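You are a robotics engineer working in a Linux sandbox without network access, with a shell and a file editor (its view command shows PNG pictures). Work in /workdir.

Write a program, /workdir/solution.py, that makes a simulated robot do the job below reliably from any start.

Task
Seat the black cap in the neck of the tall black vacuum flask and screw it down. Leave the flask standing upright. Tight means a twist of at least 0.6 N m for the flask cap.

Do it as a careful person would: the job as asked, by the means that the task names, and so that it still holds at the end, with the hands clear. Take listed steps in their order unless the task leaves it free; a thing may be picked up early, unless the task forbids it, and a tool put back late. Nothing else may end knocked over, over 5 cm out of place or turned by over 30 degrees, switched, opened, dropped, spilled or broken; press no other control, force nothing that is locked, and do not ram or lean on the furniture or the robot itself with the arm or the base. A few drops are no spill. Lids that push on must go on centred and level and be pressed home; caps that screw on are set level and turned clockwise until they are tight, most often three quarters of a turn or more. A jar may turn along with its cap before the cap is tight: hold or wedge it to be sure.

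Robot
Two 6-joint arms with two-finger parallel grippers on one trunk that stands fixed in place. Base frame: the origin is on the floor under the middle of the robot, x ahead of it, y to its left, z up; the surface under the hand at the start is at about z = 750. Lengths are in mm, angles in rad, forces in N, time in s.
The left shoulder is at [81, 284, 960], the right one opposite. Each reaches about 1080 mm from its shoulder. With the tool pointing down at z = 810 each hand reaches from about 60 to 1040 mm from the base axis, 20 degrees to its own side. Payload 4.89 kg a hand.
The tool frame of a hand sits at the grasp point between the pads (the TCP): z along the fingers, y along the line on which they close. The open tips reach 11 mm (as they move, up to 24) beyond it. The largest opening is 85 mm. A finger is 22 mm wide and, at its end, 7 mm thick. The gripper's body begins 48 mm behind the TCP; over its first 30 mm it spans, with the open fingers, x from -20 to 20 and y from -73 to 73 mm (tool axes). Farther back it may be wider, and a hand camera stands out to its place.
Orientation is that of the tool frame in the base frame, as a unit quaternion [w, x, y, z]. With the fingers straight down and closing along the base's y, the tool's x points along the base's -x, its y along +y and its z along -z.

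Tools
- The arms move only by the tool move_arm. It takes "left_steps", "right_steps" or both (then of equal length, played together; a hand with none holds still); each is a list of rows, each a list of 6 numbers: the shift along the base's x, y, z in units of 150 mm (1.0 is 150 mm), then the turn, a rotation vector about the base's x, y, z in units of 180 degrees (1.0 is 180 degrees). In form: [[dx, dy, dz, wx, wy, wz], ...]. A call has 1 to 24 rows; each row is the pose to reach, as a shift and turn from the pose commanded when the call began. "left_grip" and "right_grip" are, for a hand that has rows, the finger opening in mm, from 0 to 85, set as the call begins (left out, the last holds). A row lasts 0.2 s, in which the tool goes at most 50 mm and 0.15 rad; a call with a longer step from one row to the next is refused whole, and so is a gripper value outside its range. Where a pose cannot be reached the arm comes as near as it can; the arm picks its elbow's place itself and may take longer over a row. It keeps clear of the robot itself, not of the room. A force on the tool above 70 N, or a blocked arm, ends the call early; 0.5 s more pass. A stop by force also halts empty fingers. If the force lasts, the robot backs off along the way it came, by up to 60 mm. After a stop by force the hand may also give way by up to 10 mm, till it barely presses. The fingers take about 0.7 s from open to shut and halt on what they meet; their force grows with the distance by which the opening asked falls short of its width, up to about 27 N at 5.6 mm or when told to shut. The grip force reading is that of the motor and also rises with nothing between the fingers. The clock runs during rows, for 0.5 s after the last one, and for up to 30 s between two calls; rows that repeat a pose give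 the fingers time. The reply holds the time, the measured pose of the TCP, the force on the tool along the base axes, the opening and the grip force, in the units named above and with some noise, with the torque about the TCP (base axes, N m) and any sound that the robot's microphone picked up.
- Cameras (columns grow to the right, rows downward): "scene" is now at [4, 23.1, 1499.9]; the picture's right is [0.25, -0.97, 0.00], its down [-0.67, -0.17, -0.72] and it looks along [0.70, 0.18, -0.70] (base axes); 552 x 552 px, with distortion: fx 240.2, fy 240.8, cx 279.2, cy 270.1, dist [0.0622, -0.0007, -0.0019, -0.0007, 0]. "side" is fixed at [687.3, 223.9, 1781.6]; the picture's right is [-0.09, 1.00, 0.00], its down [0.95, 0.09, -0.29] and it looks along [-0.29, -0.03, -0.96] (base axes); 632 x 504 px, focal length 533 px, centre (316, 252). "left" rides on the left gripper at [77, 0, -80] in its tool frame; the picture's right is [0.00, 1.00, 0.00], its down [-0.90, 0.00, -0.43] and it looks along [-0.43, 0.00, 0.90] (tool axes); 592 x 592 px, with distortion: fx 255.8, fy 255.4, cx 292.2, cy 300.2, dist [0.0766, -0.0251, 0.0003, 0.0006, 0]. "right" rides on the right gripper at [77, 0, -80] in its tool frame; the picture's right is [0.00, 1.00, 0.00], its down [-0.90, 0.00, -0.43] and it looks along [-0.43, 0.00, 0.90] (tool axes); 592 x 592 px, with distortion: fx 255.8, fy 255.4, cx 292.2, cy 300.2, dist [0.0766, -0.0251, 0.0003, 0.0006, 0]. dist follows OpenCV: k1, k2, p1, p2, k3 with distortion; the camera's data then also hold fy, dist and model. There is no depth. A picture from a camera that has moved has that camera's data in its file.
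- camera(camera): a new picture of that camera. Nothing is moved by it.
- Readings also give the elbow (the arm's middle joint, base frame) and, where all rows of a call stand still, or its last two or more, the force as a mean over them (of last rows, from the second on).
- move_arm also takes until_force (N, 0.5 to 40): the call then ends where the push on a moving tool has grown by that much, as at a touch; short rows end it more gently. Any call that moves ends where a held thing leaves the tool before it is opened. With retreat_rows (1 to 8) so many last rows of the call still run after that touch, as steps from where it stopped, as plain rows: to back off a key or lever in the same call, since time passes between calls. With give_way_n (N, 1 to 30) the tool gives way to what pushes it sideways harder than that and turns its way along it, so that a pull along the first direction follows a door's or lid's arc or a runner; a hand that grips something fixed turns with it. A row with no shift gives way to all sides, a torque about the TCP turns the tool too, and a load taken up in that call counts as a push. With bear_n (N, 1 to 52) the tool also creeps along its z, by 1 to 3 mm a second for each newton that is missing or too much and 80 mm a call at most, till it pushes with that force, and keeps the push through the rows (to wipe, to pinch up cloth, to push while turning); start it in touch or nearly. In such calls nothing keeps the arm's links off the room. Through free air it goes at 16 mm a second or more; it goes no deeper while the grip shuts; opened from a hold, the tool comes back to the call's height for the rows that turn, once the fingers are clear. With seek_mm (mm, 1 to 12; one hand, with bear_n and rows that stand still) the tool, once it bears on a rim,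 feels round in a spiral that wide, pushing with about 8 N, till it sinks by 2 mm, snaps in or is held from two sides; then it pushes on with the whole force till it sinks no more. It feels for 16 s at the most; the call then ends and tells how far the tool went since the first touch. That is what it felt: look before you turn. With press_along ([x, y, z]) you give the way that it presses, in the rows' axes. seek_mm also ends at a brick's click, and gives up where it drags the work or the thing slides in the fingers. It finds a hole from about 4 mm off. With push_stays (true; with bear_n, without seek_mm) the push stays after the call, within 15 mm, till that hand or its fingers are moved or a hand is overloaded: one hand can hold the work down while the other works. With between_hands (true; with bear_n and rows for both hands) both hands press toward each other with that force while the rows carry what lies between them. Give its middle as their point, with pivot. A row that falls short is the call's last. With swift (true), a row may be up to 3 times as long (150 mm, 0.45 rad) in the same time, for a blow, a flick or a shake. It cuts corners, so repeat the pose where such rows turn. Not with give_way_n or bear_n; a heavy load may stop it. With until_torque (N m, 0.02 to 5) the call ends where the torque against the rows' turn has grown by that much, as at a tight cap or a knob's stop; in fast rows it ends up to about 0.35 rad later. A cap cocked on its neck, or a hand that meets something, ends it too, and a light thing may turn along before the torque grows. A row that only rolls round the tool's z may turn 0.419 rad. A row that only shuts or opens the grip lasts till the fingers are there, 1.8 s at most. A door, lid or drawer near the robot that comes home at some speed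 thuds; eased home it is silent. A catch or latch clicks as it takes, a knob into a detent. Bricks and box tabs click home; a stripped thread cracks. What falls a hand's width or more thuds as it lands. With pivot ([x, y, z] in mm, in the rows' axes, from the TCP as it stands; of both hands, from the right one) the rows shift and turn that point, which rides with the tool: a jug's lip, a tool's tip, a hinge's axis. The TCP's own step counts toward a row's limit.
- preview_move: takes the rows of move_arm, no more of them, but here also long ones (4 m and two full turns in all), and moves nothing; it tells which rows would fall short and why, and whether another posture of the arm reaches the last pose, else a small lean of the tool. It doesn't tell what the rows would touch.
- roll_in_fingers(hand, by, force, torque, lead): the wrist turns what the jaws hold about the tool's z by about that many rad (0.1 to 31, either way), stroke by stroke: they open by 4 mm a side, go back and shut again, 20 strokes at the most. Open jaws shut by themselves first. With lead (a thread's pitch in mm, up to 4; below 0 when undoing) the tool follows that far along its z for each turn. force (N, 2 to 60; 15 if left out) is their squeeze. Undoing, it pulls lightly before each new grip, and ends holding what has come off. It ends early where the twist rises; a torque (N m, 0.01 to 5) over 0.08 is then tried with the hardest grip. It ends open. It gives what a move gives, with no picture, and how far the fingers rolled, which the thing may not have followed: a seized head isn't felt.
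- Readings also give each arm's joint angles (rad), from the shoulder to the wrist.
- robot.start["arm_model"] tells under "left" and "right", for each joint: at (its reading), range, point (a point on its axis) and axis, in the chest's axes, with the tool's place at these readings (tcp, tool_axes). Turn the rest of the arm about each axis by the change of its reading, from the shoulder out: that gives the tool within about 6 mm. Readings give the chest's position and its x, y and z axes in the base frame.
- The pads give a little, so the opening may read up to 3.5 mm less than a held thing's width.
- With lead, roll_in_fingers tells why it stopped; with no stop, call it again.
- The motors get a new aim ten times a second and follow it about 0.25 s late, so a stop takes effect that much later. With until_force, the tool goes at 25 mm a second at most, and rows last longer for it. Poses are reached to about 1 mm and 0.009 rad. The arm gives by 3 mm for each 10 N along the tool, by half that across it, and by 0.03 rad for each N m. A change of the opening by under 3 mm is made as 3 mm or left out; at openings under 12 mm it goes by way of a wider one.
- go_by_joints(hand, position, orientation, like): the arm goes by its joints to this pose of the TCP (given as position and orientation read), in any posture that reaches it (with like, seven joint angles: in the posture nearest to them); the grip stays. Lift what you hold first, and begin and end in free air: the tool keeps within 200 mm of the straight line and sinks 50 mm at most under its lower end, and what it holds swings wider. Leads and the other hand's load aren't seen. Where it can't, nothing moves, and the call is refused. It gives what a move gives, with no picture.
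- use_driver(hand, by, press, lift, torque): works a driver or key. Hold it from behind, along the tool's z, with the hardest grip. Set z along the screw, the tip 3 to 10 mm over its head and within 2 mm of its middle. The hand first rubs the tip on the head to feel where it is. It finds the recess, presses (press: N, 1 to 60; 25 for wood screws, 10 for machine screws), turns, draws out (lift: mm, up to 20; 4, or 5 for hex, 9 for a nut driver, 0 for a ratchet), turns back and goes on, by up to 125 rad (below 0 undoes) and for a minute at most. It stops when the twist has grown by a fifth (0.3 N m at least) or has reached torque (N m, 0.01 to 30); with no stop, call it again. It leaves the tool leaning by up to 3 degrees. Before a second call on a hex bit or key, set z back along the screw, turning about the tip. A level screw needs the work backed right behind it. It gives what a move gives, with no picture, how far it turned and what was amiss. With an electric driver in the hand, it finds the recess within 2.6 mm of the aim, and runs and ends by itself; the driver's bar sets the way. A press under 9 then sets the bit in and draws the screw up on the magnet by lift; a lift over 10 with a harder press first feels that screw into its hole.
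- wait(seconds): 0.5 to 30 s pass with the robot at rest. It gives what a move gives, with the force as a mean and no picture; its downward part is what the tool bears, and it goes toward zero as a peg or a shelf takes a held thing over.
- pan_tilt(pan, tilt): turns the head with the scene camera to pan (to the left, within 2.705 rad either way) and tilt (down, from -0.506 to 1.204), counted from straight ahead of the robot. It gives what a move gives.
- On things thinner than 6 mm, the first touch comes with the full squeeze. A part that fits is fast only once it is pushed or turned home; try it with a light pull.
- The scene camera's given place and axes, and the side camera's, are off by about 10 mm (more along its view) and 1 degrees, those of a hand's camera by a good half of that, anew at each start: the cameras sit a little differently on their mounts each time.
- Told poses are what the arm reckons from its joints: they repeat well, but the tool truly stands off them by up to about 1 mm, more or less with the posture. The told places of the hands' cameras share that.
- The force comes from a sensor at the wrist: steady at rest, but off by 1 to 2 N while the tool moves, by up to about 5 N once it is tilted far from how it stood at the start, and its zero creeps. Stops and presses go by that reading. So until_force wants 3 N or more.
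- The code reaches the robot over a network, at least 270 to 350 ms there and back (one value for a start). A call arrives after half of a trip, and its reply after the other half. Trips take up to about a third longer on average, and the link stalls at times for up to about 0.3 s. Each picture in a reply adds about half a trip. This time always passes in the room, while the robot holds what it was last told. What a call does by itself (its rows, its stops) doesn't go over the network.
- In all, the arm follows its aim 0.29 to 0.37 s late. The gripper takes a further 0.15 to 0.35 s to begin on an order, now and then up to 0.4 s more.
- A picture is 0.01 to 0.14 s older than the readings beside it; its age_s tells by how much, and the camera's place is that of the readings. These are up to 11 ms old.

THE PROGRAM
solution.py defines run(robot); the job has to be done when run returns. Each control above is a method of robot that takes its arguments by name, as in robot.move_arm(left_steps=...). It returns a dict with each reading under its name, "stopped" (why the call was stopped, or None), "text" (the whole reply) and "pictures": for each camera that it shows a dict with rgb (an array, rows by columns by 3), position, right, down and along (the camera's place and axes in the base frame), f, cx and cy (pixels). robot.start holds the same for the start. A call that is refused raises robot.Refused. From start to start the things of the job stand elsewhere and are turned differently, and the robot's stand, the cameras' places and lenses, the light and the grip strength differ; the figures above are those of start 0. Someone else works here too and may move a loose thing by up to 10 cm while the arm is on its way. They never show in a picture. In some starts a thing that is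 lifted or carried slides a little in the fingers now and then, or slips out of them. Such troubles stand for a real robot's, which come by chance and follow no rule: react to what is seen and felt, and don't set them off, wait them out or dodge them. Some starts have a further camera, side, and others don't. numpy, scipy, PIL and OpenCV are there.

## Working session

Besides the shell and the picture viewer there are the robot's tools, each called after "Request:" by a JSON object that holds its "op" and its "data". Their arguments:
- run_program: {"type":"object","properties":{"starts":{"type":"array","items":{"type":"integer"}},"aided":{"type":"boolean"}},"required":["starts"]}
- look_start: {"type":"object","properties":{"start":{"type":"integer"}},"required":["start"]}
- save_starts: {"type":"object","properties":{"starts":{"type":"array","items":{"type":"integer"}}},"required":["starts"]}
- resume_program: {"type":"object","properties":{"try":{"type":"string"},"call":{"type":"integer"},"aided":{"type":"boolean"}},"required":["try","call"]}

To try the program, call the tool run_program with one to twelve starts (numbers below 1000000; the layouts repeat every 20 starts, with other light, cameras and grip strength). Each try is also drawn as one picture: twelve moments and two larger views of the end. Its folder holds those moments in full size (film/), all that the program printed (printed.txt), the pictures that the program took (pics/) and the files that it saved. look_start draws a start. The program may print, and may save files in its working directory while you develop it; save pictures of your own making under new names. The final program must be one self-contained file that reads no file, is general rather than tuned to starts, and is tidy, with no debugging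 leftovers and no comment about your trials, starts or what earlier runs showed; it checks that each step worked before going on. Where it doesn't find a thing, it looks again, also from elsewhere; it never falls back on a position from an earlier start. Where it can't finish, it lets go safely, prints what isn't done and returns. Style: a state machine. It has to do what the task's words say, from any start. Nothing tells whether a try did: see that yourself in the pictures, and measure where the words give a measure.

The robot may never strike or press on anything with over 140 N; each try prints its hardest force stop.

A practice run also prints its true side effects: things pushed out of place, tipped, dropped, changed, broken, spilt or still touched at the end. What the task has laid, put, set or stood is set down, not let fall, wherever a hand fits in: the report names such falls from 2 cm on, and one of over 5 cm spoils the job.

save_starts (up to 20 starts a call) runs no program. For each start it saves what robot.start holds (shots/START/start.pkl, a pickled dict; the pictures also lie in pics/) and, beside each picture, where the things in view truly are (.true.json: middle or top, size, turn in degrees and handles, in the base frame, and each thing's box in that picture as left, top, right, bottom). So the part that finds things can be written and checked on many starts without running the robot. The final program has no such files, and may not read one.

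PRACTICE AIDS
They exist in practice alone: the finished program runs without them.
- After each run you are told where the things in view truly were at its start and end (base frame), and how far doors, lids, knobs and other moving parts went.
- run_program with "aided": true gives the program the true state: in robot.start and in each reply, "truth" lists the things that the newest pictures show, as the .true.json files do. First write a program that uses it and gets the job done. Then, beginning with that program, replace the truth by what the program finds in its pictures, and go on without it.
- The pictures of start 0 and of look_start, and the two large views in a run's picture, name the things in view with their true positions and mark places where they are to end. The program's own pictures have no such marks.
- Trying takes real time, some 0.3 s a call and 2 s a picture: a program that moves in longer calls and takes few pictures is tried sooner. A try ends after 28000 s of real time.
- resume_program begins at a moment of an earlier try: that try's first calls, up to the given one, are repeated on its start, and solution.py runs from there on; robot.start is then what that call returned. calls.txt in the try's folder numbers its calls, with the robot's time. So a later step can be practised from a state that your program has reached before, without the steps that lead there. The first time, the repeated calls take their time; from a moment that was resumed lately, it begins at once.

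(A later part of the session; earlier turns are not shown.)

Request:
{"op": "run_program", "data": {"starts": [22,23,24,25,26,27,28,29,30,31,32,33], "aided": true}}

```text
start 22: the program ran to its end; ended at 174 s after 90 calls; force stops 0; side effects: flask tipped; flask was pushed out of place; picture: runs/012_start22/film.png
truly, at the start (base frame, mm): vacuum flask middle [691.0, -197.0, 897.0], turned -116.0 degrees; flask cap middle [600.0, 120.0, 773.0], turned 90.0 degrees
truly, at the end (base frame, mm): vacuum flask middle [771.0, -217.0, 794.0], turned -99.0 degrees; wide lead plug middle [550.0, -419.0, 754.0], turned 90.0 degrees; flask cap middle [918.0, -241.0, 794.0], turned -99.0 degrees; narrow lead plug middle [815.0, -379.0, 754.0], turned 90.0 degrees
3.22]
 155.3   step fl ([690.0, -199.0, 897.0], -115.0, 0) cap ([690.0, -199.0, 1046.0], -167.0, 0) | right p [ 693.  -197.8 1049.2] w 61.6 gf 42.6 F [ 2.2 -1.1  0.3] T [-0.08 -0.01  0.7 ] rel [ 3.2  -0.28  3.22]
 158.2   step fl ([690.0, -199.0, 897.0], -116.0, 0) cap ([690.0, -199.0, 1046.0], -169.0, 0) | right p [ 692.9 -197.9 1049.2] w 61.6 gf 42.8 F [ 1.3 -0.3  0.4] T [-0.12 -0.06  0.84] rel [ 3.07 -0.33  3.21]
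 161.2   step fl ([690.0, -199.0, 897.0], -116.0, 0) cap ([690.0, -199.0, 1046.0], -171.0, 0) | right p [ 692.9 -198.  1049.2] w 61.6 gf 42.5 F [ 2.2 -0.3  0. ] T [-0.1  -0.04  1.06] rel [ 3.03 -0.34  3.21]
 161.2 tight fl ([690.0, -199.0, 897.0], -116.0, 0) cap ([690.0, -199.0, 1046.0], -171.0, 0) | left p [ 688.7 -197.9  995.3] w 86.0 gf 42.0 F [-1.3 -3.8 25.2] T [-0.25 -0.12 -0.45] rel [-50.66   0.16   2.67]
 163.0 h open fl ([690.0, -199.0, 897.0], -116.0, 0) cap ([690.0, -199.0, 1046.0], -171.0, 0) | left p [ 688.8 -197.9  995.1] w 86.0 gf 1.3 F [-2.3 -4.  25.4] T [-0.39 -0.03 -0.16] rel [-50.86  -0.03   2.64]
 165.1 h up fl ([692.0, -199.0, 898.0], -115.0, 0) cap ([691.0, -199.0, 1047.0], -171.0, 0) | left p [ 690.6 -197.9  995.4] w 86.0 gf 1.2 F [-3.4 -3.4 -8.1] T [-0.26 -0.06 -0.52] rel [-51.61  -0.67  -0.48]
 165.1    fl ([692.0, -199.0, 898.0], -115.0, 0) cap ([691.0, -199.0, 1047.0], -171.0, 0) | right p [ 694.2 -198.2 1049.6] w 61.6 gf 42.1 F [ 2.8 -0.1  0.5] T [-0.13 -0.22  1.15] rel [ 3.3  -0.08  2.6 ]
 167.7 h out fl ([651.0, -195.0, 903.0], -117.0, 16) cap ([691.0, -198.0, 1046.0], -173.0, 16) | left p [ 594.6 -127.3 1018.6] w 85.2 gf 0.2 F [ 0.3 -4.2 -2.9] T [-0.25 -0.25  0.5 ] rel [-26.87  -5.55 119.54]
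 167.7    fl ([651.0, -195.0, 903.0], -117.0, 16) cap ([691.0, -198.0, 1046.0], -173.0, 16) | right p [ 693.2 -197.1 1050.3] w 62.0 gf 42.1 F [0.  2.2 3. ] T [ 0.59  0.36 -0.06] rel [ 2.28 -0.55  4.32]
 170.4 t open fl ([771.0, -217.0, 794.0], -99.0, 90) cap ([918.0, -241.0, 794.0], -99.0, 90) | right p [ 693.  -198.  1048.8] w 85.2 gf 0.1 F [ 0.4  0.9 -0.2] T [-0.13  0.05  0.03] rel [-214.59  -82.14  254.17]
 172.4 pic done fl ([771.0, -217.0, 794.0], -99.0, 90) cap ([918.0, -241.0, 794.0], -99.0, 90) | right p [ 692.9 -198.2 1139.1] w 85.2 gf 0.1 F [ 0.2  0.1 -0.3] T [-0.02  0.01  0.01] rel [-215.12  -81.64  344.47]
 172.4 pic doneside fl ([771.0, -217.0, 794.0], -99.0, 90) cap ([918.0, -241.0, 794.0], -99.0, 90) | left p [ 594.9 -127.6 1018.5] w 85.2 gf 0.1 F [ 0.3 -4.3 -2.9] T [-0.25 -0.23  0.52] rel [227.83  81.7  330.26]

start 23: the program ran to its end; ended at 164 s after 85 calls; force stops 0; side effects: none; picture: runs/012_start23/film.png
truly, at the start (base frame, mm): vacuum flask middle [472.0, -5.0, 897.0], turned 69.0 degrees
truly, at the end (base frame, mm): vacuum flask middle [469.0, -4.0, 897.0], turned 71.0 degrees; flask cap middle [469.0, -4.0, 1046.0], turned -155.0 degrees
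ft p [ 471.    -4.4 1049.2] w 61.1 gf 23.4 F [-1.7 -1.5 -0.2] T [-0.06  0.05  0.63] rel [-1.13 -0.28  3.2 ]
 146.8   step fl ([472.0, -5.0, 897.0], 72.0, 0) cap ([472.0, -5.0, 1046.0], -151.0, 0) | left p [ 471.    -4.3 1049.2] w 61.1 gf 23.5 F [-1.8 -2.5  0.2] T [0.07 0.05 0.71] rel [-1.17 -0.34  3.2 ]
 149.7   step fl ([472.0, -5.0, 897.0], 71.0, 0) cap ([472.0, -5.0, 1046.0], -153.0, 0) | left p [ 471.    -4.3 1049.2] w 61.1 gf 23.9 F [-2.2 -2.2  0.4] T [0.02 0.02 0.83] rel [-1.19 -0.3   3.2 ]
 152.7   step fl ([472.0, -5.0, 897.0], 71.0, 0) cap ([472.0, -5.0, 1046.0], -155.0, 0) | left p [ 471.1   -4.3 1049.2] w 61.1 gf 23.2 F [-1.6 -2.5  0.4] T [0.   0.01 0.9 ] rel [-1.11 -0.29  3.2 ]
 152.7 tight fl ([472.0, -5.0, 897.0], 71.0, 0) cap ([472.0, -5.0, 1046.0], -155.0, 0) | right p [473.1  -5.  994.3] w 86.1 gf 23.7 F [ 4.   4.5 24.7] T [ 0.09  0.   -1.42] rel [-51.71   0.58  -0.03]
 154.4 h open fl ([472.0, -5.0, 897.0], 71.0, 0) cap ([472.0, -5.0, 1046.0], -155.0, 0) | right p [473.2  -5.  994.3] w 86.1 gf 1.4 F [ 2.7  4.2 24.9] T [-0.05 -0.11 -1.08] rel [-51.71   0.64  -0.26]
 156.6 h up fl ([470.0, -4.0, 898.0], 71.0, 1) cap ([472.0, -4.0, 1047.0], -155.0, 1) | right p [ 472.1   -4.6 1002.9] w 85.1 gf 0.0 F [ 0.6  2.1 -0.8] T [ 0.03 -0.1  -0.16] rel [-44.1    0.63  -0.37]
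 156.6    fl ([470.0, -4.0, 898.0], 71.0, 1) cap ([472.0, -4.0, 1047.0], -155.0, 1) | left p [ 471.5   -4.  1050. ] w 61.1 gf 23.2 F [ 1.7 -0.9 -4.9] T [ 0.04  0.09 -0.02] rel [-0.47  0.21  3.  ]
 159.2 h out fl ([470.0, -4.0, 898.0], 71.0, 1) cap ([472.0, -5.0, 1047.0], -155.0, 1) | right p [ 360.8  -50.5 1016.3] w 85.1 gf 0.2 F [ 1.9  1.6 -1. ] T [ 0.05 -0.11 -0.08] rel [-31.03  -1.22 120.06]
 159.2    fl ([470.0, -4.0, 898.0], 71.0, 1) cap ([472.0, -5.0, 1047.0], -155.0, 1) | left p [ 471.1   -4.1 1049.5] w 61.1 gf 22.6 F [-0.5  0.2  1.5] T [ 0.06 -0.02  0.01] rel [-1.19 -0.46  2.5 ]
 160.9 t open fl ([469.0, -4.0, 897.0], 71.0, 0) cap ([469.0, -4.0, 1046.0], -155.0, 0) | left p [ 471.2   -4.1 1049.5] w 85.1 gf 0.0 F [ 0.4 -0.2  0.4] T [0.04 0.06 0.  ] rel [ 2.05 -0.79  3.51]
 162.9 pic done fl ([469.0, -4.0, 897.0], 71.0, 0) cap ([469.0, -4.0, 1046.0], -155.0, 0) | left p [ 470.9   -4.2 1139.7] w 85.1 gf 0.0 F [ 0.2 -0.1  0. ] T [ 0.01  0.02 -0.01] rel [ 1.67 -0.36 93.7 ]
 162.9 pic doneside fl ([469.0, -4.0, 897.0], 71.0, 0) cap ([469.0, -4.0, 1046.0], -155.0, 0) | right p [ 360.7  -50.6 1016.4] w 85.1 gf 0.1 F [ 1.9  1.4 -0.8] T [ 0.03 -0.08 -0.06] rel [-29.96   1.04 117.8 ]

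start 24: the program ran to its end; ended at 168 s after 87 calls; force stops 0; side effects: none; picture: runs/012_start24/film.png
truly, at the start (base frame, mm): vacuum flask middle [448.0, -127.0, 897.0], turned 53.0 degrees
truly, at the end (base frame, mm): vacuum flask middle [427.0, -114.0, 897.0], turned 49.0 degrees; flask cap middle [427.0, -114.0, 1046.0], turned -160.0 degrees
 -1.3 -0.3] T [ 0.16 -0.03  0.4 ] rel [-2.4  -0.75  3.61]
 150.5   step fl ([447.0, -127.0, 897.0], 51.0, 0) cap ([447.0, -127.0, 1046.0], -154.0, 0) | right p [ 445.5 -127.7 1049.6] w 61.6 gf 35.7 F [ 0.2 -0.4 -0.1] T [-0.04  0.02  0.62] rel [-1.62 -0.24  3.61]
 153.3   step fl ([448.0, -127.0, 897.0], 51.0, 0) cap ([448.0, -127.0, 1046.0], -156.0, 0) | right p [ 445.7 -127.7 1049.5] w 61.6 gf 35.3 F [-1.9 -0.2 -0.1] T [0.06 0.07 0.8 ] rel [-2.31 -0.6   3.51]
 156.2   step fl ([448.0, -127.0, 897.0], 51.0, 0) cap ([448.0, -127.0, 1046.0], -158.0, 0) | right p [ 445.6 -127.6 1049.5] w 61.6 gf 35.3 F [-2.3 -0.1  0.1] T [0.05 0.04 0.87] rel [-2.37 -0.64  3.51]
 156.2 tight fl ([448.0, -127.0, 897.0], 51.0, 0) cap ([448.0, -127.0, 1046.0], -158.0, 0) | left p [ 447.1 -127.   999.1] w 86.1 gf 35.8 F [ 0.8  1.6 24.6] T [-0.03 -0.04 -0.93] rel [-46.88   0.54   1.47]
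 158.1 h open fl ([448.0, -127.0, 897.0], 51.0, 0) cap ([448.0, -127.0, 1046.0], -158.0, 0) | left p [ 447.4 -127.   998.7] w 86.1 gf 1.1 F [-1.1 -0.9 22.7] T [-0.03 -0.14 -0.61] rel [-47.29   0.28   1.14]
 160.0 h up fl ([449.0, -126.0, 901.0], 52.0, 0) cap ([448.0, -126.0, 1049.0], -158.0, 0) | left p [ 448.2 -126.7 1002.3] w 86.1 gf 1.5 F [ -0.6   0.5 -13.7] T [-0.07 -0.11 -0.98] rel [-46.68   0.29  -1.37]
 160.0    fl ([449.0, -126.0, 901.0], 52.0, 0) cap ([448.0, -126.0, 1049.0], -158.0, 0) | right p [ 446.2 -127.5 1053.1] w 61.6 gf 35.9 F [-0.1 -0.2  7.5] T [0.1  0.06 0.88] rel [-2.28  0.42  4.11]
 162.6 h out fl ([437.0, -120.0, 900.0], 50.0, 5) cap ([448.0, -126.0, 1048.0], -159.0, 5) | left p [ 361.   -44.  1017.4] w 85.3 gf 0.0 F [-0.9  0.1 -0.6] T [-0.04 -0.09 -0.01] rel [-30.92  -3.23 119.43]
 162.6    fl ([437.0, -120.0, 900.0], 50.0, 5) cap ([448.0, -126.0, 1048.0], -159.0, 5) | right p [ 445.4 -126.5 1052.8] w 61.9 gf 36.2 F [-2.3  1.9  7. ] T [0.74 0.49 0.04] rel [-2.5 -0.9  4.8]
 164.8 t open fl ([430.0, -117.0, 898.0], 49.0, 2) cap ([433.0, -120.0, 1047.0], -160.0, 2) | right p [ 445.3 -126.5 1052.8] w 85.3 gf 0.6 F [-0.3  0.5 -0.3] T [0.   0.02 0.01] rel [ 7.82 11.39  6.02]
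 166.8 pic done fl ([427.0, -114.0, 897.0], 49.0, 0) cap ([427.0, -114.0, 1046.0], -160.0, 0) | right p [ 445.9 -127.7 1140. ] w 84.8 gf 0.0 F [ 0.3 -0.5 -0.4] T [0.07 0.04 0.  ] rel [10.8  20.95 93.94]
 166.8 pic doneside fl ([427.0, -114.0, 897.0], 49.0, 0) cap ([427.0, -114.0, 1046.0], -160.0, 0) | left p [ 360.6  -44.  1017.1] w 85.3 gf 0.1 F [-1.1  0.1 -0.5] T [-0.03 -0.07 -0.01] rel [-29.44  -7.99  95.99]

start 25: the program ran to its end; ended at 167 s after 89 calls; force stops 0; side effects: flask tipped; flask was pushed out of place; picture: runs/012_start25/film.png
truly, at the start (base frame, mm): vacuum flask middle [743.0, -252.0, 897.0], turned -140.0 degrees
truly, at the end (base frame, mm): vacuum flask middle [817.0, -244.0, 794.0], turned -129.0 degrees; wide lead plug middle [600.0, -419.0, 754.0], turned 90.0 degrees; narrow lead plug middle [866.0, -379.0, 754.0], turned 90.0 degrees; flask cap middle [934.0, -337.0, 794.0], turned 51.0 degrees
-0.29 15.52]
 149.0   step fl ([744.0, -252.0, 897.0], -141.0, 0) cap ([744.0, -252.0, 1046.0], -170.0, 0) | right p [ 746.1 -251.  1061.5] w 62.0 gf 31.6 F [-1.4 -0.2 -0.1] T [0.02 0.09 0.72] rel [ 2.15 -0.49 15.52]
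 152.7   step fl ([743.0, -252.0, 897.0], -142.0, 0) cap ([743.0, -252.0, 1046.0], -173.0, 0) | right p [ 745.9 -250.8 1061.5] w 62.0 gf 31.5 F [ 1.5 -1.7  0. ] T [0.   0.07 0.83] rel [ 2.95 -0.64 15.52]
 155.6   step fl ([743.0, -252.0, 897.0], -142.0, 0) cap ([743.0, -252.0, 1046.0], -175.0, 0) | right p [ 745.5 -250.9 1061.5] w 62.0 gf 31.7 F [ 2.  -1.3 -0.4] T [0.02 0.04 1.01] rel [ 2.55 -0.69 15.52]
 155.6 tight fl ([743.0, -252.0, 897.0], -142.0, 0) cap ([743.0, -252.0, 1046.0], -175.0, 0) | left p [ 742.4 -251.4  993.7] w 85.5 gf 31.4 F [-0.7  1.6 24.5] T [-0.23  0.1  -1.13] rel [-52.27  -1.12   1.74]
 157.3 h open fl ([743.0, -252.0, 897.0], -142.0, 0) cap ([743.0, -252.0, 1046.0], -175.0, 0) | left p [ 742.3 -251.3  993.8] w 86.0 gf 0.6 F [-0.9  3.5 23.7] T [-0.3   0.12 -1.24] rel [-52.15  -1.3    2.09]
 159.7 h up fl ([749.0, -250.0, 899.0], -141.0, 3) cap ([743.0, -252.0, 1048.0], -174.0, 3) | left p [ 744.8 -251.3  995.8] w 86.0 gf 1.1 F [ 1.   5.4 -8.8] T [-0.24  0.03 -1.37] rel [-52.16  -1.52  -2.31]
 159.7    fl ([749.0, -250.0, 899.0], -141.0, 3) cap ([743.0, -252.0, 1048.0], -174.0, 3) | right p [ 745.2 -251.4 1062.9] w 62.0 gf 31.2 F [-1.3 -3.2  3.1] T [0.14 0.05 1.06] rel [ 2.23 -0.32 14.9 ]
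 162.2 h out fl ([700.0, -213.0, 901.0], -142.0, 23) cap ([740.0, -253.0, 1039.0], -173.0, 23) | left p [ 645.8 -180.6 1018.1] w 85.2 gf 0.0 F [-0.4  2.6  0.6] T [ 0.26 -0.05 -0.43] rel [-20.79  -5.73 118.69]
 162.2    fl ([700.0, -213.0, 901.0], -142.0, 23) cap ([740.0, -253.0, 1039.0], -173.0, 23) | right p [ 746.1 -250.7 1060.9] w 57.2 gf 28.1 F [ 0.4  0.8 -0.1] T [ 0.12  0.04 -0.04] rel [ 6.15 -1.69 21.94]
 163.8 t open fl ([787.0, -283.0, 794.0], -129.0, 90) cap ([903.0, -376.0, 794.0], -129.0, 90) | right p [ 746.  -250.6 1061.7] w 85.2 gf 0.0 F [ 0.8 -0.2 -0.3] T [ 0.03  0.12 -0.01] rel [-146.44 -138.84  267.05]
 165.7 pic done fl ([817.0, -245.0, 794.0], -129.0, 90) cap ([933.0, -338.0, 794.0], 51.0, 90) | right p [ 745.8 -250.7 1151.6] w 85.2 gf 0.1 F [ 0.   0.2 -0.2] T [-0.04  0.    0.  ] rel [-180.56 -103.52  356.69]
 165.7 pic doneside fl ([817.0, -244.0, 794.0], -129.0, 90) cap ([934.0, -337.0, 794.0], 51.0, 90) | left p [ 645.7 -180.7 1018.3] w 85.2 gf 0.1 F [-0.1  2.3  0.4] T [ 0.24 -0.07 -0.41] rel [225.29  32.17 325.68]

start 26: the program ran to its end; ended at 56 s after 35 calls; force stops 0; side effects: none; picture: runs/012_start26/film.png
truly, at the start (base frame, mm): vacuum flask middle [425.0, -176.0, 897.0], turned -40.0 degrees; wide lead plug middle [550.0, -419.0, 754.0], turned 90.0 degrees
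truly, at the end (base frame, mm): vacuum flask middle [425.0, -176.0, 897.0], turned -40.0 degrees; flask cap middle [560.0, 126.0, 773.0], turned 140.0 degrees
0.1  0.  -0.1] T [-0.01 -0.02 -0.01] rel [-132.41  234.65  362.01]
  25.7 pic view6 fl ([425.0, -176.0, 897.0], -40.0, 0) cap ([600.0, 120.0, 773.0], 90.0, 0) | right p [ 415.8 -179.  1124.7] w 85.2 gf 0.1 F [0.4 0.3 0.5] T [-0.02  0.07  0.  ] rel [-258.59  237.09  352.05]
  28.1 pic view7 fl ([425.0, -176.0, 897.0], -40.0, 0) cap ([600.0, 120.0, 773.0], 90.0, 0) | right p [ 472.6 -162.  1120. ] w 85.2 gf 0.1 F [0.  0.  0.5] T [ 0.02 -0.01  0.  ] rel [-199.44  237.85  346.15]
  34.0 pic caphigh fl ([425.0, -176.0, 897.0], -40.0, 0) cap ([600.0, 120.0, 773.0], 90.0, 0) | right p [ 600.   120.  1120.8] w 85.2 gf 0.1 F [0.6 0.  0.1] T [0.02 0.07 0.01] rel [ -0.21   0.66 347.8 ]
  37.2 pic cap150 fl ([425.0, -176.0, 897.0], -40.0, 0) cap ([600.0, 120.0, 773.0], 90.0, 0) | right p [600.5 119.7 926.2] w 85.2 gf 0.0 F [ 0.1 -0.1  0.7] T [0.03 0.01 0.01] rel [  0.51  -0.35 153.2 ]
  40.0 pic cap60 fl ([425.0, -176.0, 897.0], -40.0, 0) cap ([600.0, 120.0, 773.0], 90.0, 0) | right p [600.  120.2 836.3] w 85.2 gf 0.1 F [0.1 0.2 0.5] T [-0.02  0.02  0.02] rel [ 0.39 -0.21 63.3 ]
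  46.1 down fl ([425.0, -176.0, 897.0], -40.0, 0) cap ([600.0, 120.0, 773.0], 90.0, 0) | right p [600.  120.  776.7] w 85.2 gf 0.1 F [0.1 0.2 0.5] T [-0.01  0.03  0.  ] rel [0.  0.  3.7]
  48.4 gripped fl ([425.0, -176.0, 897.0], -40.0, 0) cap ([601.0, 119.0, 773.0], 90.0, 0) | right p [600.1 120.  776.8] w 61.6 gf 34.6 F [ 0.1 -0.1  0.4] T [0.02 0.03 0.  ] rel [-0.16 -1.34  3.8 ]
  48.4 pic held0 fl ([425.0, -176.0, 897.0], -40.0, 0) cap ([601.0, 119.0, 773.0], 90.0, 0) | right p [600.1 120.  776.8] w 61.6 gf 34.6 F [ 0.1 -0.1  0.4] T [0.02 0.03 0.  ] rel [-0.16 -1.34  3.8 ]
  50.5 pic held60 fl ([425.0, -176.0, 897.0], -40.0, 0) cap ([601.0, 118.0, 832.0], 90.0, 0) | right p [600.4 118.6 836. ] w 61.6 gf 34.2 F [ 0.6  0.4 -0.4] T [-0.04  0.07 -0.01] rel [-0.17 -0.81  4.01]
     STOP move_arm stopped in row 5 (right hand): the held thing left the tool; the commanded pose is now the measured one
  52.8 pic held200 fl ([425.0, -176.0, 897.0], -40.0, 0) cap ([560.0, 126.0, 773.0], 140.0, 0) | right p [601.2 119.1 975.7] w 49.2 gf 1.6 F [0.3 0.5 0.3] T [-0.07  0.05 -0.01] rel [ 29.71  29.37 202.7 ]
  55.3 pic held345 fl ([425.0, -176.0, 897.0], -40.0, 0) cap ([560.0, 126.0, 773.0], 140.0, 0) | right p [ 600.4  119.1 1120.8] w 0.0 gf 28.7 F [ 0.1  0.5 -0.1] T [-0.07  0.01  0.  ] rel [ 29.05  28.91 347.8 ]
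  55.3 pic lost fl ([425.0, -176.0, 897.0], -40.0, 0) cap ([560.0, 126.0, 773.0], 140.0, 0)

start 27: the program ran to its end; ended at 171 s after 91 calls; force stops 0; side effects: none; picture: runs/012_start27/film.png
truly, at the start (base frame, mm): vacuum flask middle [609.0, 55.0, 897.0], turned 20.0 degrees
truly, at the end (base frame, mm): vacuum flask middle [558.0, 44.0, 897.0], turned 21.0 degrees; flask cap middle [558.0, 44.0, 1046.0], turned -99.0 degrees
.2   54.  1061.5] w 61.9 gf 26.4 F [ 1.5 -0.6 -0.4] T [0.01 0.08 0.55] rel [-0.79  0.06 15.5 ]
 153.7   step fl ([610.0, 54.0, 897.0], 19.0, 0) cap ([610.0, 54.0, 1046.0], -99.0, 0) | left p [ 609.2   53.9 1061.5] w 61.6 gf 26.7 F [ 0.9 -0.5  0. ] T [-0.02 -0.02  0.81] rel [-0.77  0.18 15.5 ]
 156.5   step fl ([610.0, 54.0, 897.0], 18.0, 0) cap ([610.0, 54.0, 1046.0], -101.0, 0) | left p [ 609.2   54.1 1061.5] w 61.6 gf 26.3 F [ 1.3 -1.9  0. ] T [-0.06  0.11  0.69] rel [-0.81  0.05 15.5 ]
 159.4   step fl ([610.0, 54.0, 897.0], 18.0, 0) cap ([610.0, 54.0, 1046.0], -102.0, 0) | left p [ 609.6   53.9 1061.5] w 61.6 gf 26.3 F [ 2.  -1.4  0.3] T [-0.02 -0.03  0.89] rel [-0.34  0.12 15.5 ]
 159.4 tight fl ([610.0, 54.0, 897.0], 18.0, 0) cap ([610.0, 54.0, 1046.0], -102.0, 0) | right p [609.1  53.9 998.9] w 86.3 gf 26.8 F [ 1.8  3.1 24.3] T [-0.11  0.15 -0.8 ] rel [-47.08  -0.66   1.58]
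 161.2 h open fl ([610.0, 54.0, 897.0], 18.0, 0) cap ([610.0, 54.0, 1046.0], -102.0, 0) | right p [609.1  54.  998.9] w 86.3 gf 1.1 F [ 2.   1.2 24.7] T [-0.13  0.14 -0.82] rel [-47.08  -0.8    1.45]
 163.2 h up fl ([609.0, 54.0, 900.0], 20.0, 1) cap ([610.0, 54.0, 1049.0], -100.0, 1) | right p [ 609.3   54.2 1001.6] w 86.3 gf 1.1 F [  2.2   2.2 -10.1] T [-0.1   0.26 -0.85] rel [-47.4   -0.64  -0.36]
 163.2    fl ([609.0, 54.0, 900.0], 20.0, 1) cap ([610.0, 54.0, 1049.0], -100.0, 1) | left p [ 609.8   54.  1064.3] w 61.1 gf 25.3 F [-0.4 -0.5  5.9] T [-0.06  0.03  0.84] rel [-0.17 -0.01 15.3 ]
 165.7 h out fl ([584.0, 48.0, 902.0], 21.0, 10) cap ([608.0, 53.0, 1048.0], -99.0, 10) | right p [ 505.2   -6.1 1017.2] w 85.3 gf 0.1 F [1.9 1.5 2. ] T [-0.11  0.28  0.01] rel [-30.6   -3.48 118.58]
 165.7    fl ([584.0, 48.0, 902.0], 21.0, 10) cap ([608.0, 53.0, 1048.0], -99.0, 10) | left p [ 609.2   52.7 1064.3] w 61.1 gf 25.7 F [-0.2 -3.4  5.3] T [-0.82  0.35  0.05] rel [ 1.27  0.32 16.29]
 167.7 t open fl ([556.0, 43.0, 898.0], 21.0, 1) cap ([553.0, 43.0, 1047.0], -99.0, 1) | left p [ 609.3   53.  1064.3] w 85.3 gf 0.1 F [ 0.  -0.1  0. ] T [ 0.01 -0.01  0.  ] rel [ 50.22 -27.02  17.79]
 169.7 pic done fl ([558.0, 44.0, 897.0], 21.0, 0) cap ([558.0, 44.0, 1046.0], -99.0, 0) | left p [ 609.3   54.  1151. ] w 85.3 gf 0.0 F [-0.1 -0.1  0.5] T [ 0.01 -0.01 -0.02] rel [ 45.17 -26.05 105.06]
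 169.7 pic doneside fl ([558.0, 44.0, 897.0], 21.0, 0) cap ([558.0, 44.0, 1046.0], -99.0, 0) | right p [ 505.4   -6.  1017.1] w 85.3 gf 0.0 F [1.5 1.8 2.2] T [-0.13  0.32 -0.07] rel [-28.9   14.91  71.02]

start 28: the program ran to its end; ended at 173 s after 90 calls; force stops 0; side effects: none; picture: runs/012_start28/film.png
truly, at the start (base frame, mm): vacuum flask middle [704.0, -134.0, 897.0], turned -126.0 degrees; flask cap middle [450.0, 170.0, 773.0], turned 90.0 degrees
truly, at the end (base frame, mm): vacuum flask middle [704.0, -134.0, 897.0], turned -136.0 degrees; flask cap middle [704.0, -134.0, 1046.0], turned 176.0 degrees; narrow lead plug middle [665.0, -329.0, 754.0], turned 90.0 degrees; wide lead plug middle [400.0, -369.0, 754.0], turned 90.0 degrees
truly, parts that move: laptop lid turns from 0 (shut) to 115 (open) degrees: 115.5 at the start, 115.5 to 115.5 on the way, 115.5 at the end
 T [-0.06  0.03  0.37] rel [-0.26 -0.18  3.6 ]
 155.2   step fl ([703.0, -135.0, 897.0], -133.0, 0) cap ([703.0, -135.0, 1046.0], -178.0, 0) | right p [ 702.9 -134.2 1049.5] w 62.0 gf 31.0 F [-2.1  1.5 -0.4] T [ 0.06 -0.04  0.52] rel [ 0.12 -0.79  3.5 ]
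 158.2   step fl ([703.0, -135.0, 897.0], -135.0, 0) cap ([703.0, -135.0, 1046.0], -180.0, 0) | right p [ 702.7 -134.1 1049.5] w 62.0 gf 31.7 F [-2.1  2.7  0.1] T [0.03 0.01 0.63] rel [-0.08 -0.95  3.5 ]
 161.1   step fl ([703.0, -135.0, 897.0], -135.0, 0) cap ([703.0, -135.0, 1046.0], 178.0, 0) | right p [ 702.6 -134.1 1049.5] w 62.0 gf 31.5 F [-2.4  2.3  0.1] T [-0.02 -0.03  0.91] rel [-0.21 -0.95  3.5 ]
 161.1 tight fl ([703.0, -135.0, 897.0], -135.0, 0) cap ([703.0, -135.0, 1046.0], 178.0, 0) | left p [ 703.8 -135.1  997.3] w 85.0 gf 29.8 F [ 0.9 -2.7 23.9] T [ 0.24 -0.1  -0.36] rel [-48.7    0.     0.46]
 163.0 h open fl ([703.0, -135.0, 897.0], -136.0, 0) cap ([703.0, -135.0, 1046.0], 177.0, 0) | left p [ 703.9 -134.8  995.4] w 85.4 gf 0.6 F [-0.9 -3.8 20.6] T [ 0.09  0.15 -0.06] rel [-50.6   -0.77   0.72]
 165.2 h up fl ([704.0, -135.0, 897.0], -137.0, 0) cap ([704.0, -135.0, 1046.0], 176.0, 0) | left p [ 702.7 -134.  1005.2] w 85.0 gf 0.1 F [-2.9 -0.9  1.7] T [0.1  0.13 0.25] rel [-40.83  -0.03   0.69]
 165.2    fl ([704.0, -135.0, 897.0], -137.0, 0) cap ([704.0, -135.0, 1046.0], 176.0, 0) | right p [ 703.3 -134.9 1049.7] w 62.0 gf 31.6 F [ 0.   0.7 -0.2] T [0.13 0.09 0.01] rel [-0.68 -0.23  3.7 ]
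 167.6 h out fl ([704.0, -135.0, 897.0], -136.0, 0) cap ([704.0, -135.0, 1046.0], 176.0, 0) | left p [ 601.8  -71.9 1014.3] w 85.0 gf 0.1 F [-2.8 -1.3  2.1] T [0.11 0.15 0.28] rel [-31.63  -0.28 120.13]
 167.6    fl ([704.0, -135.0, 897.0], -136.0, 0) cap ([704.0, -135.0, 1046.0], 176.0, 0) | right p [ 703.3 -134.8 1049.7] w 62.0 gf 31.7 F [-0.3  0.6  0.1] T [0.13 0.04 0.01] rel [-0.66 -0.33  3.7 ]
 169.4 t open fl ([704.0, -134.0, 897.0], -136.0, 0) cap ([704.0, -134.0, 1046.0], 176.0, 0) | right p [ 703.3 -134.8 1049.7] w 84.6 gf 0.1 F [ 0.1 -0.2 -0.6] T [0.   0.03 0.  ] rel [-0.83  0.66  3.7 ]
 171.5 pic done fl ([704.0, -134.0, 897.0], -136.0, 0) cap ([704.0, -134.0, 1046.0], 176.0, 0) | right p [ 703.2 -134.7 1139.2] w 84.6 gf 0.2 F [ 0.  -0.1 -0.3] T [-0.01  0.01 -0.01] rel [-1.08  0.35 93.2 ]
 171.5 pic doneside fl ([704.0, -134.0, 897.0], -136.0, 0) cap ([704.0, -134.0, 1046.0], 176.0, 0) | left p [ 601.8  -72.  1014.2] w 85.0 gf 0.0 F [-2.7 -1.   2.2] T [0.13 0.17 0.23] rel [-31.73   0.66 119.55]

start 29: the program ran to its end; ended at 182 s after 98 calls; force stops 0; side effects: none; picture: runs/012_start29/film.png
truly, at the start (base frame, mm): vacuum flask middle [525.0, -8.0, 897.0], turned 62.0 degrees
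truly, at the end (base frame, mm): vacuum flask middle [476.0, -7.0, 897.0], turned 64.0 degrees; flask cap middle [476.0, -7.0, 1046.0], turned -159.0 degrees
 0) | left p [ 525.5   -7.4 1054.9] w 62.1 gf 25.0 F [ 0.  -0.8 -0.7] T [0.12 0.05 0.51] rel [0.59 0.24 8.9 ]
 164.6   step fl ([525.0, -7.0, 897.0], 62.0, 0) cap ([525.0, -7.0, 1046.0], -156.0, 0) | left p [ 525.7   -7.4 1054.8] w 62.1 gf 24.0 F [-2.2 -0.8 -0.1] T [0.02 0.09 0.73] rel [0.77 0.16 8.8 ]
 167.4   step fl ([525.0, -7.0, 897.0], 62.0, 0) cap ([525.0, -7.0, 1046.0], -159.0, 0) | left p [ 525.7   -7.5 1054.8] w 62.1 gf 24.7 F [-2.5 -0.8  0.2] T [0.08 0.08 0.63] rel [0.81 0.22 8.8 ]
 170.4   step fl ([525.0, -7.0, 897.0], 62.0, 0) cap ([525.0, -7.0, 1046.0], -160.0, 0) | left p [ 525.8   -7.5 1054.8] w 62.1 gf 24.4 F [-2.1 -1.3  1. ] T [-0.05 -0.01  0.96] rel [0.91 0.15 8.8 ]
 170.4 tight fl ([525.0, -7.0, 897.0], 62.0, 0) cap ([525.0, -7.0, 1046.0], -160.0, 0) | right p [525.3  -7.5 997.9] w 86.5 gf 24.9 F [ 0.4 -0.6 26.1] T [-0.22  0.31 -0.96] rel [-48.1    0.61   0.49]
 172.2 h open fl ([525.0, -7.0, 897.0], 62.0, 0) cap ([526.0, -7.0, 1046.0], -160.0, 0) | right p [525.4  -7.5 997.9] w 86.5 gf 1.0 F [ 0.  -0.7 23.6] T [-0.37  0.21 -0.3 ] rel [-48.09   0.28   1.21]
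 174.3 h up fl ([525.0, -7.0, 902.0], 63.0, 1) cap ([526.0, -7.0, 1051.0], -160.0, 1) | right p [ 525.8   -7.1 1002.9] w 86.5 gf 0.4 F [ -1.4  -1.6 -13.1] T [-0.15  0.33 -0.49] rel [-48.1    0.13  -0.38]
 174.3    fl ([525.0, -7.0, 902.0], 63.0, 1) cap ([526.0, -7.0, 1051.0], -160.0, 1) | left p [ 526.6   -7.6 1059.8] w 61.6 gf 24.5 F [ 0.1 -1.6 10. ] T [-0.02  0.2   0.82] rel [0.79 0.35 8.8 ]
 176.8 h out fl ([501.0, -8.0, 902.0], 64.0, 9) cap ([525.0, -8.0, 1049.0], -158.0, 9) | right p [ 410.9  -46.  1016.9] w 85.1 gf 0.1 F [-0.8 -2.6  2.7] T [-0.19  0.45  0.39] rel [-32.49  -4.15 120.09]
 176.8    fl ([501.0, -8.0, 902.0], 64.0, 9) cap ([525.0, -8.0, 1049.0], -158.0, 9) | left p [ 526.1   -8.2 1057.5] w 61.6 gf 23.9 F [-0.8 -1.6  4.1] T [-0.73  0.35  0.03] rel [ 1.11 -0.09  8.5 ]
 179.1 t open fl ([471.0, -9.0, 899.0], 64.0, 2) cap ([465.0, -10.0, 1047.0], -159.0, 2) | left p [ 526.    -8.4 1057.5] w 85.1 gf 0.0 F [ 0.5  0.  -0.5] T [0.03 0.07 0.01] rel [ 54.93 -26.35  11.08]
 181.0 pic done fl ([476.0, -7.0, 897.0], 64.0, 0) cap ([476.0, -7.0, 1046.0], -159.0, 0) | left p [ 525.7   -6.8 1144.6] w 85.1 gf 0.1 F [ 0.4 -0.3 -0.8] T [0.06 0.05 0.  ] rel [ 45.32 -20.2   98.64]
 181.0 pic doneside fl ([476.0, -7.0, 897.0], 64.0, 0) cap ([476.0, -7.0, 1046.0], -159.0, 0) | right p [ 411.1  -46.  1016.7] w 85.1 gf 0.0 F [-1.2 -2.4  2.5] T [-0.18  0.42  0.36] rel [-29.61  13.77  74.33]

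start 30: the program ran to its end; ended at 180 s after 95 calls; force stops 0; side effects: none; picture: runs/012_start30/film.png
truly, at the start (base frame, mm): vacuum flask middle [609.0, 4.0, 897.0], turned 165.0 degrees
truly, at the end (base frame, mm): vacuum flask middle [608.0, 6.0, 897.0], turned 152.0 degrees; flask cap middle [608.0, 6.0, 1046.0], turned -125.0 degrees
-118.0, 0) | left p [ 609.5    4.7 1049.6] w 62.0 gf 26.6 F [-1.5  1.2 -0.2] T [-0.08  0.03  0.25] rel [-0.33  0.47  3.6 ]
 161.7   step fl ([609.0, 4.0, 897.0], 155.0, 0) cap ([609.0, 4.0, 1046.0], -120.0, 0) | left p [ 609.     4.5 1049.6] w 62.0 gf 26.6 F [-2.5 -0.1 -0.1] T [-0.08  0.08  0.24] rel [-0.22 -0.46  3.6 ]
 164.6   step fl ([610.0, 5.0, 897.0], 154.0, 0) cap ([610.0, 5.0, 1046.0], -121.0, 0) | left p [ 609.4    4.8 1049.6] w 62.0 gf 26.3 F [-0.3  0.6  0. ] T [-0.1   0.07  0.8 ] rel [-0.43  0.45  3.6 ]
 167.6   step fl ([610.0, 4.0, 897.0], 153.0, 0) cap ([610.0, 4.0, 1046.0], -123.0, 0) | left p [ 609.4    4.5 1049.6] w 62.0 gf 26.6 F [2.  0.5 0.2] T [-0.16 -0.01  1.  ] rel [-0.76 -0.15  3.6 ]
 167.6 tight fl ([610.0, 4.0, 897.0], 153.0, 0) cap ([610.0, 4.0, 1046.0], -123.0, 0) | right p [610.    4.7 994.5] w 85.6 gf 27.0 F [ 0.9  3.2 24.7] T [-0.26  0.03 -1.21] rel [-51.49  -0.89   0.84]
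 169.3 h open fl ([610.0, 4.0, 897.0], 153.0, 0) cap ([610.0, 4.0, 1046.0], -123.0, 0) | right p [610.1   4.5 994.4] w 85.6 gf 0.1 F [ 1.3  3.3 24.7] T [-0.17  0.02 -1.12] rel [-51.6   -0.47   0.66]
 172.4 h up fl ([609.0, 5.0, 898.0], 152.0, 1) cap ([610.0, 4.0, 1047.0], -125.0, 1) | right p [ 609.2    4.7 1004.3] w 85.1 gf 0.1 F [0.3 0.9 1.7] T [-0.19  0.27 -0.26] rel [-42.7   -0.89  -0.53]
 172.4    fl ([609.0, 5.0, 898.0], 152.0, 1) cap ([610.0, 4.0, 1047.0], -125.0, 1) | left p [ 609.5    4.4 1049.8] w 62.0 gf 26.4 F [-0.2  1.4  1.1] T [-0.06  0.07  0.01] rel [-0.63 -0.09  2.8 ]
 174.9 h out fl ([609.0, 5.0, 898.0], 152.0, 1) cap ([610.0, 4.0, 1047.0], -125.0, 1) | right p [ 502.7  -49.8 1013.7] w 85.1 gf 0.0 F [0.5 1.7 1.4] T [-0.14  0.22 -0.35] rel [-32.69   0.58 120.2 ]
 174.9    fl ([609.0, 5.0, 898.0], 152.0, 1) cap ([610.0, 4.0, 1047.0], -125.0, 1) | left p [ 609.5    4.3 1049.8] w 62.0 gf 26.3 F [-0.3  1.1  0.7] T [-0.04  0.02  0.02] rel [-0.58 -0.01  2.8 ]
 176.7 t open fl ([608.0, 6.0, 897.0], 152.0, 0) cap ([608.0, 6.0, 1046.0], -125.0, 0) | left p [ 609.5    4.3 1049.8] w 85.1 gf 0.0 F [ 0.3  0.6 -0.1] T [-0.09  0.02  0.01] rel [2.18 0.64 3.8 ]
 178.7 pic done fl ([608.0, 6.0, 897.0], 152.0, 0) cap ([608.0, 6.0, 1046.0], -125.0, 0) | left p [ 609.5    4.4 1139.6] w 85.1 gf 0.1 F [ 0.5  0.5 -0.5] T [-0.07  0.05  0.  ] rel [ 2.38  0.11 93.6 ]
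 178.7 pic doneside fl ([608.0, 6.0, 897.0], 152.0, 0) cap ([608.0, 6.0, 1046.0], -125.0, 0) | right p [ 502.8  -49.7 1013.6] w 85.1 gf 0.0 F [0.6 1.7 1.6] T [-0.16  0.25 -0.34] rel [-31.83   3.   119.15]

start 31: the program ran to its end; ended at 169 s after 85 calls; force stops 0; side effects: none; picture: runs/012_start31/film.png
truly, at the start (base frame, mm): vacuum flask middle [399.0, -130.0, 897.0], turned 77.0 degrees
truly, at the end (base frame, mm): vacuum flask middle [363.0, -104.0, 897.0], turned 77.0 degrees; flask cap middle [363.0, -104.0, 1046.0], turned -156.0 degrees
-0.03  0.62] rel [-0.5  -0.52  3.5 ]
 150.4   step fl ([399.0, -131.0, 897.0], 77.0, 0) cap ([399.0, -131.0, 1046.0], -151.0, 0) | right p [ 398.4 -131.  1049.5] w 61.6 gf 28.4 F [-2.6  0.6 -0.2] T [ 0.   -0.02  0.55] rel [-0.5  -0.36  3.5 ]
 153.3   step fl ([399.0, -131.0, 897.0], 77.0, 0) cap ([399.0, -131.0, 1046.0], -153.0, 0) | right p [ 398.4 -131.  1049.4] w 61.6 gf 28.8 F [-2.7  0.2 -0.1] T [ 0.   -0.02  0.75] rel [-0.51 -0.34  3.4 ]
 156.3   step fl ([399.0, -131.0, 897.0], 77.0, 0) cap ([399.0, -131.0, 1046.0], -155.0, 0) | right p [ 398.5 -131.  1049.4] w 61.6 gf 28.6 F [-3.9  0.1  0. ] T [-0.13  0.1   0.89] rel [-0.44 -0.27  3.4 ]
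 156.3 tight fl ([399.0, -131.0, 897.0], 77.0, 0) cap ([399.0, -131.0, 1046.0], -155.0, 0) | left p [ 398.4 -130.   996.4] w 86.0 gf 28.9 F [ 4.   0.6 25.2] T [-0.1  -0.01 -1.52] rel [-49.57  -0.64   1.94]
 158.2 h open fl ([399.0, -131.0, 897.0], 77.0, 0) cap ([399.0, -131.0, 1046.0], -155.0, 0) | left p [ 398.3 -130.1  996.3] w 86.0 gf 0.2 F [ 4.5  1.3 25.7] T [-0.17  0.07 -1.02] rel [-49.66  -0.33   2.32]
 160.5 h up fl ([400.0, -131.0, 900.0], 78.0, 0) cap ([400.0, -131.0, 1049.0], -155.0, 0) | left p [ 399.4 -130.8  999.8] w 86.0 gf 0.5 F [  3.    2.8 -13.5] T [-0.22  0.14 -1.09] rel [-49.2    0.25  -0.79]
 160.5    fl ([400.0, -131.0, 900.0], 78.0, 0) cap ([400.0, -131.0, 1049.0], -155.0, 0) | right p [ 399.6 -131.4 1052.4] w 61.6 gf 28.8 F [-2.8 -2.   6.6] T [-0.03  0.09  0.96] rel [-0.56  0.11  3.4 ]
 163.2 h out fl ([382.0, -116.0, 902.0], 77.0, 9) cap ([401.0, -128.0, 1049.0], -155.0, 9) | left p [ 315.2  -43.4 1018.9] w 85.2 gf 0.1 F [-0.1  0.1 -0.8] T [-0.05  0.06 -0.05] rel [-29.69   0.12 120.6 ]
 163.2    fl ([382.0, -116.0, 902.0], 77.0, 9) cap ([401.0, -128.0, 1049.0], -155.0, 9) | right p [ 399.2 -128.4 1054.5] w 62.8 gf 28.4 F [-3.   3.1 10.3] T [ 1.12  0.73 -0.01] rel [-1.76 -0.8   5.47]
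 165.4 t open fl ([376.0, -112.0, 901.0], 77.0, 6) cap ([389.0, -121.0, 1049.0], -155.0, 6) | right p [ 399.4 -128.4 1054.5] w 85.2 gf 0.0 F [-0.6  0.3 -0.5] T [-0.01 -0.03  0.01] rel [ 5.32 11.34  6.02]
 167.5 pic done fl ([363.0, -104.0, 897.0], 77.0, 0) cap ([362.0, -104.0, 1046.0], -156.0, 0) | right p [ 399.  -130.3 1139.5] w 85.2 gf 0.0 F [ 0.2  0.  -0.7] T [-0.01  0.04  0.01] rel [19.06 40.88 93.64]
 167.5 pic doneside fl ([363.0, -104.0, 897.0], 77.0, 0) cap ([363.0, -104.0, 1046.0], -156.0, 0) | left p [ 315.4  -43.6 1018.8] w 85.2 gf 0.1 F [ 0.1  0.1 -0.7] T [-0.03  0.07 -0.07] rel [-26.97  -9.49  76.4 ]

start 32: the program ran to its end; ended at 177 s after 94 calls; force stops 0; side effects: flask tipped; flask was pushed out of place; picture: runs/012_start32/film.png
truly, at the start (base frame, mm): vacuum flask middle [791.0, 100.0, 897.0], turned -113.0 degrees
truly, at the end (base frame, mm): vacuum flask middle [762.0, 118.0, 794.0], turned -84.0 degrees; flask cap middle [910.0, 133.0, 794.0], turned -84.0 degrees
 0.4] T [ 0.01 -0.03  0.48] rel [-0.49 -0.5   2.6 ]
 160.2   step fl ([791.0, 100.0, 897.0], -114.0, 0) cap ([791.0, 100.0, 1046.0], -140.0, 0) | left p [ 790.6  100.6 1048.6] w 62.0 gf 42.7 F [-2.8 -0.5  0.4] T [0.   0.02 0.72] rel [-0.41 -0.57  2.6 ]
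 163.1   step fl ([791.0, 100.0, 897.0], -114.0, 0) cap ([791.0, 100.0, 1046.0], -142.0, 0) | left p [ 790.6  100.6 1048.5] w 62.0 gf 42.4 F [-3.6 -0.6 -0.6] T [0.09 0.   0.72] rel [-0.43 -0.56  2.5 ]
 166.1   step fl ([791.0, 100.0, 897.0], -115.0, 0) cap ([791.0, 100.0, 1046.0], -144.0, 0) | left p [ 790.6  100.7 1048.5] w 62.0 gf 42.0 F [-3.2 -1.5 -0.1] T [0.16 0.03 0.9 ] rel [-0.47 -0.65  2.5 ]
 166.1 tight fl ([791.0, 100.0, 897.0], -115.0, 0) cap ([791.0, 100.0, 1046.0], -144.0, 0) | right p [790.1  99.9 999.6] w 86.0 gf 42.8 F [ 3.6 -1.7 23.6] T [ 0.11  0.12 -0.5 ] rel [-46.37  -0.43   1.77]
 168.0 h open fl ([791.0, 100.0, 897.0], -115.0, 0) cap ([791.0, 100.0, 1046.0], -144.0, 0) | right p [790.3 100.1 999.4] w 86.0 gf 1.4 F [ 4.6 -2.5 23.5] T [-0.02  0.02 -0.27] rel [-46.58  -0.51   1.44]
 169.9 h up fl ([791.0, 100.0, 897.0], -114.0, 0) cap ([792.0, 101.0, 1046.0], -144.0, 0) | right p [790.8 100.3 999.8] w 86.0 gf 1.0 F [ 3.5 -4.6 -2.4] T [-0.08  0.   -0.51] rel [-46.22   0.     0.63]
 169.9    fl ([791.0, 100.0, 897.0], -114.0, 0) cap ([792.0, 101.0, 1046.0], -144.0, 0) | left p [ 791.5  101.2 1048.9] w 62.0 gf 42.7 F [-2.5  0.6  0.3] T [-0.03  0.05  0.9 ] rel [-0.53 -0.13  2.9 ]
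 172.5 h out fl ([746.0, 99.0, 902.0], -109.0, 18) cap ([793.0, 101.0, 1044.0], -138.0, 18) | right p [ 682.8   47.8 1016. ] w 85.2 gf 0.1 F [ 1.4 -2.7 -0.1] T [-0.04  0.05  0.41] rel [-28.78  -5.67 122.06]
 172.5    fl ([746.0, 99.0, 902.0], -109.0, 18) cap ([793.0, 101.0, 1044.0], -138.0, 18) | left p [ 791.8  100.4 1047. ] w 62.0 gf 42.4 F [ 0.1 -0.5  0. ] T [ 0.07 -0.22  0.  ] rel [-1.11  0.75  3.  ]
 174.1 t open fl ([766.0, 106.0, 802.0], -86.0, 87) cap ([914.0, 121.0, 811.0], -89.0, 87) | left p [ 790.9  100.4 1048.2] w 85.2 gf 0.1 F [ 0.1 -0.5 -0.2] T [0.07 0.02 0.  ] rel [-119.87   35.9   237.03]
 176.0 pic done fl ([762.0, 118.0, 794.0], -84.0, 90) cap ([910.0, 133.0, 794.0], -84.0, 90) | left p [ 791.   100.3 1138.8] w 85.2 gf 0.1 F [ 0.1 -0.2  0.4] T [ 0.01  0.02 -0.01] rel [-114.39   48.1   344.56]
 176.0 pic doneside fl ([762.0, 118.0, 794.0], -84.0, 90) cap ([910.0, 133.0, 794.0], -84.0, 90) | right p [ 682.7   47.9 1016.1] w 85.2 gf 0.1 F [ 1.3 -2.8  0. ] T [-0.04  0.07  0.42] rel [221.11 -34.47 241.16]

start 33: the program ran to its end; ended at 55 s after 35 calls; force stops 0; side effects: none; picture: runs/012_start33/film.png
truly, at the start (base frame, mm): vacuum flask middle [781.0, -88.0, 897.0], turned -157.0 degrees; flask cap middle [550.0, 120.0, 773.0], turned 90.0 degrees
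truly, at the end (base frame, mm): vacuum flask middle [781.0, -88.0, 897.0], turned -157.0 degrees; flask cap middle [592.0, 40.0, 773.0], turned 55.0 degrees
truly, parts that move: laptop lid turns from 0 (shut) to 115 (open) degrees: 115.5 at the start, 115.5 to 115.5 on the way, 115.5 at the end
.1  0.4] T [-0.1   0.29  0.07] rel [385.07 260.86 268.33]
  25.4 pic view6 fl ([781.0, -88.0, 897.0], -157.0, 0) cap ([550.0, 120.0, 773.0], 90.0, 0) | right p [ 771.7  -90.8 1125.8] w 85.1 gf 0.1 F [ 0.3  0.1 -0.5] T [-0.01  0.07  0.  ] rel [160.01 261.26 352.41]
  27.6 pic view7 fl ([781.0, -88.0, 897.0], -157.0, 0) cap ([550.0, 120.0, 773.0], 90.0, 0) | right p [ 812.5  -79.3 1128.2] w 85.1 gf 0.1 F [ 0.5 -0.2 -0.2] T [-0.02  0.08  0.03] rel [269.26 260.54 307.26]
  33.9 pic caphigh fl ([781.0, -88.0, 897.0], -157.0, 0) cap ([550.0, 120.0, 773.0], 90.0, 0) | right p [ 551.   120.4 1121.5] w 85.1 gf 0.0 F [0.4 0.  0.2] T [ 0.    0.05 -0.01] rel [  1.92  -0.15 348.5 ]
  36.9 pic cap150 fl ([781.0, -88.0, 897.0], -157.0, 0) cap ([550.0, 120.0, 773.0], 90.0, 0) | right p [549.5 119.9 925.5] w 85.1 gf 0.1 F [ 0.1 -0.1  0.3] T [-0.01  0.02  0.01] rel [ -0.07  -0.41 152.5 ]
  39.6 pic cap60 fl ([781.0, -88.0, 897.0], -157.0, 0) cap ([550.0, 120.0, 773.0], 90.0, 0) | right p [550.2 119.6 835.8] w 85.1 gf 0.0 F [0.3 0.6 0.1] T [-0.1   0.05 -0.01] rel [-0.32  0.36 62.8 ]
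  45.1 down fl ([781.0, -88.0, 897.0], -157.0, 0) cap ([550.0, 120.0, 773.0], 90.0, 0) | right p [550.6 120.4 775.9] w 85.1 gf 0.1 F [-0.1 -0.2 -0.1] T [ 0.02 -0.01  0.  ] rel [0.7  0.04 2.9 ]
  47.4 gripped fl ([781.0, -88.0, 897.0], -157.0, 0) cap ([550.0, 120.0, 773.0], 90.0, 0) | right p [550.7 120.4 776.1] w 61.6 gf 28.3 F [ 0.2  0.3 -0.4] T [-0.05  0.05  0.  ] rel [0.79 0.11 3.1 ]
  47.4 pic held0 fl ([781.0, -88.0, 897.0], -157.0, 0) cap ([550.0, 120.0, 773.0], 90.0, 0) | right p [550.7 120.4 776.1] w 61.6 gf 28.3 F [ 0.2  0.3 -0.4] T [-0.05  0.05  0.  ] rel [0.79 0.11 3.1 ]
  49.4 pic held60 fl ([781.0, -88.0, 897.0], -157.0, 0) cap ([550.0, 120.0, 833.0], 90.0, 0) | right p [550.  120.1 836.4] w 61.6 gf 27.8 F [ 0.   0.5 -1.2] T [-0.09  0.   -0.01] rel [ 0.06 -0.09  3.4 ]
     STOP move_arm stopped in row 5 (right hand): the held thing left the tool; the commanded pose is now the measured one
  51.5 pic held200 fl ([781.0, -88.0, 897.0], -157.0, 0) cap ([592.0, 40.0, 773.0], 55.0, 0) | right p [549.8 120.1 975.5] w 49.6 gf 1.4 F [-0.2  0.7 -1.1] T [-0.08 -0.02 -0.02] rel [ 15.58 -89.06 202.56]
  53.9 pic held345 fl ([781.0, -88.0, 897.0], -157.0, 0) cap ([592.0, 40.0, 773.0], 55.0, 0) | right p [ 549.5  119.7 1121.1] w 0.0 gf 14.7 F [ 0.2 -0.1 -0.1] T [ 0.01  0.05 -0.01] rel [ 13.88 -87.86 348.45]
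  53.9 pic lost fl ([781.0, -88.0, 897.0], -157.0, 0) cap ([592.0, 40.0, 773.0], 55.0, 0)
```

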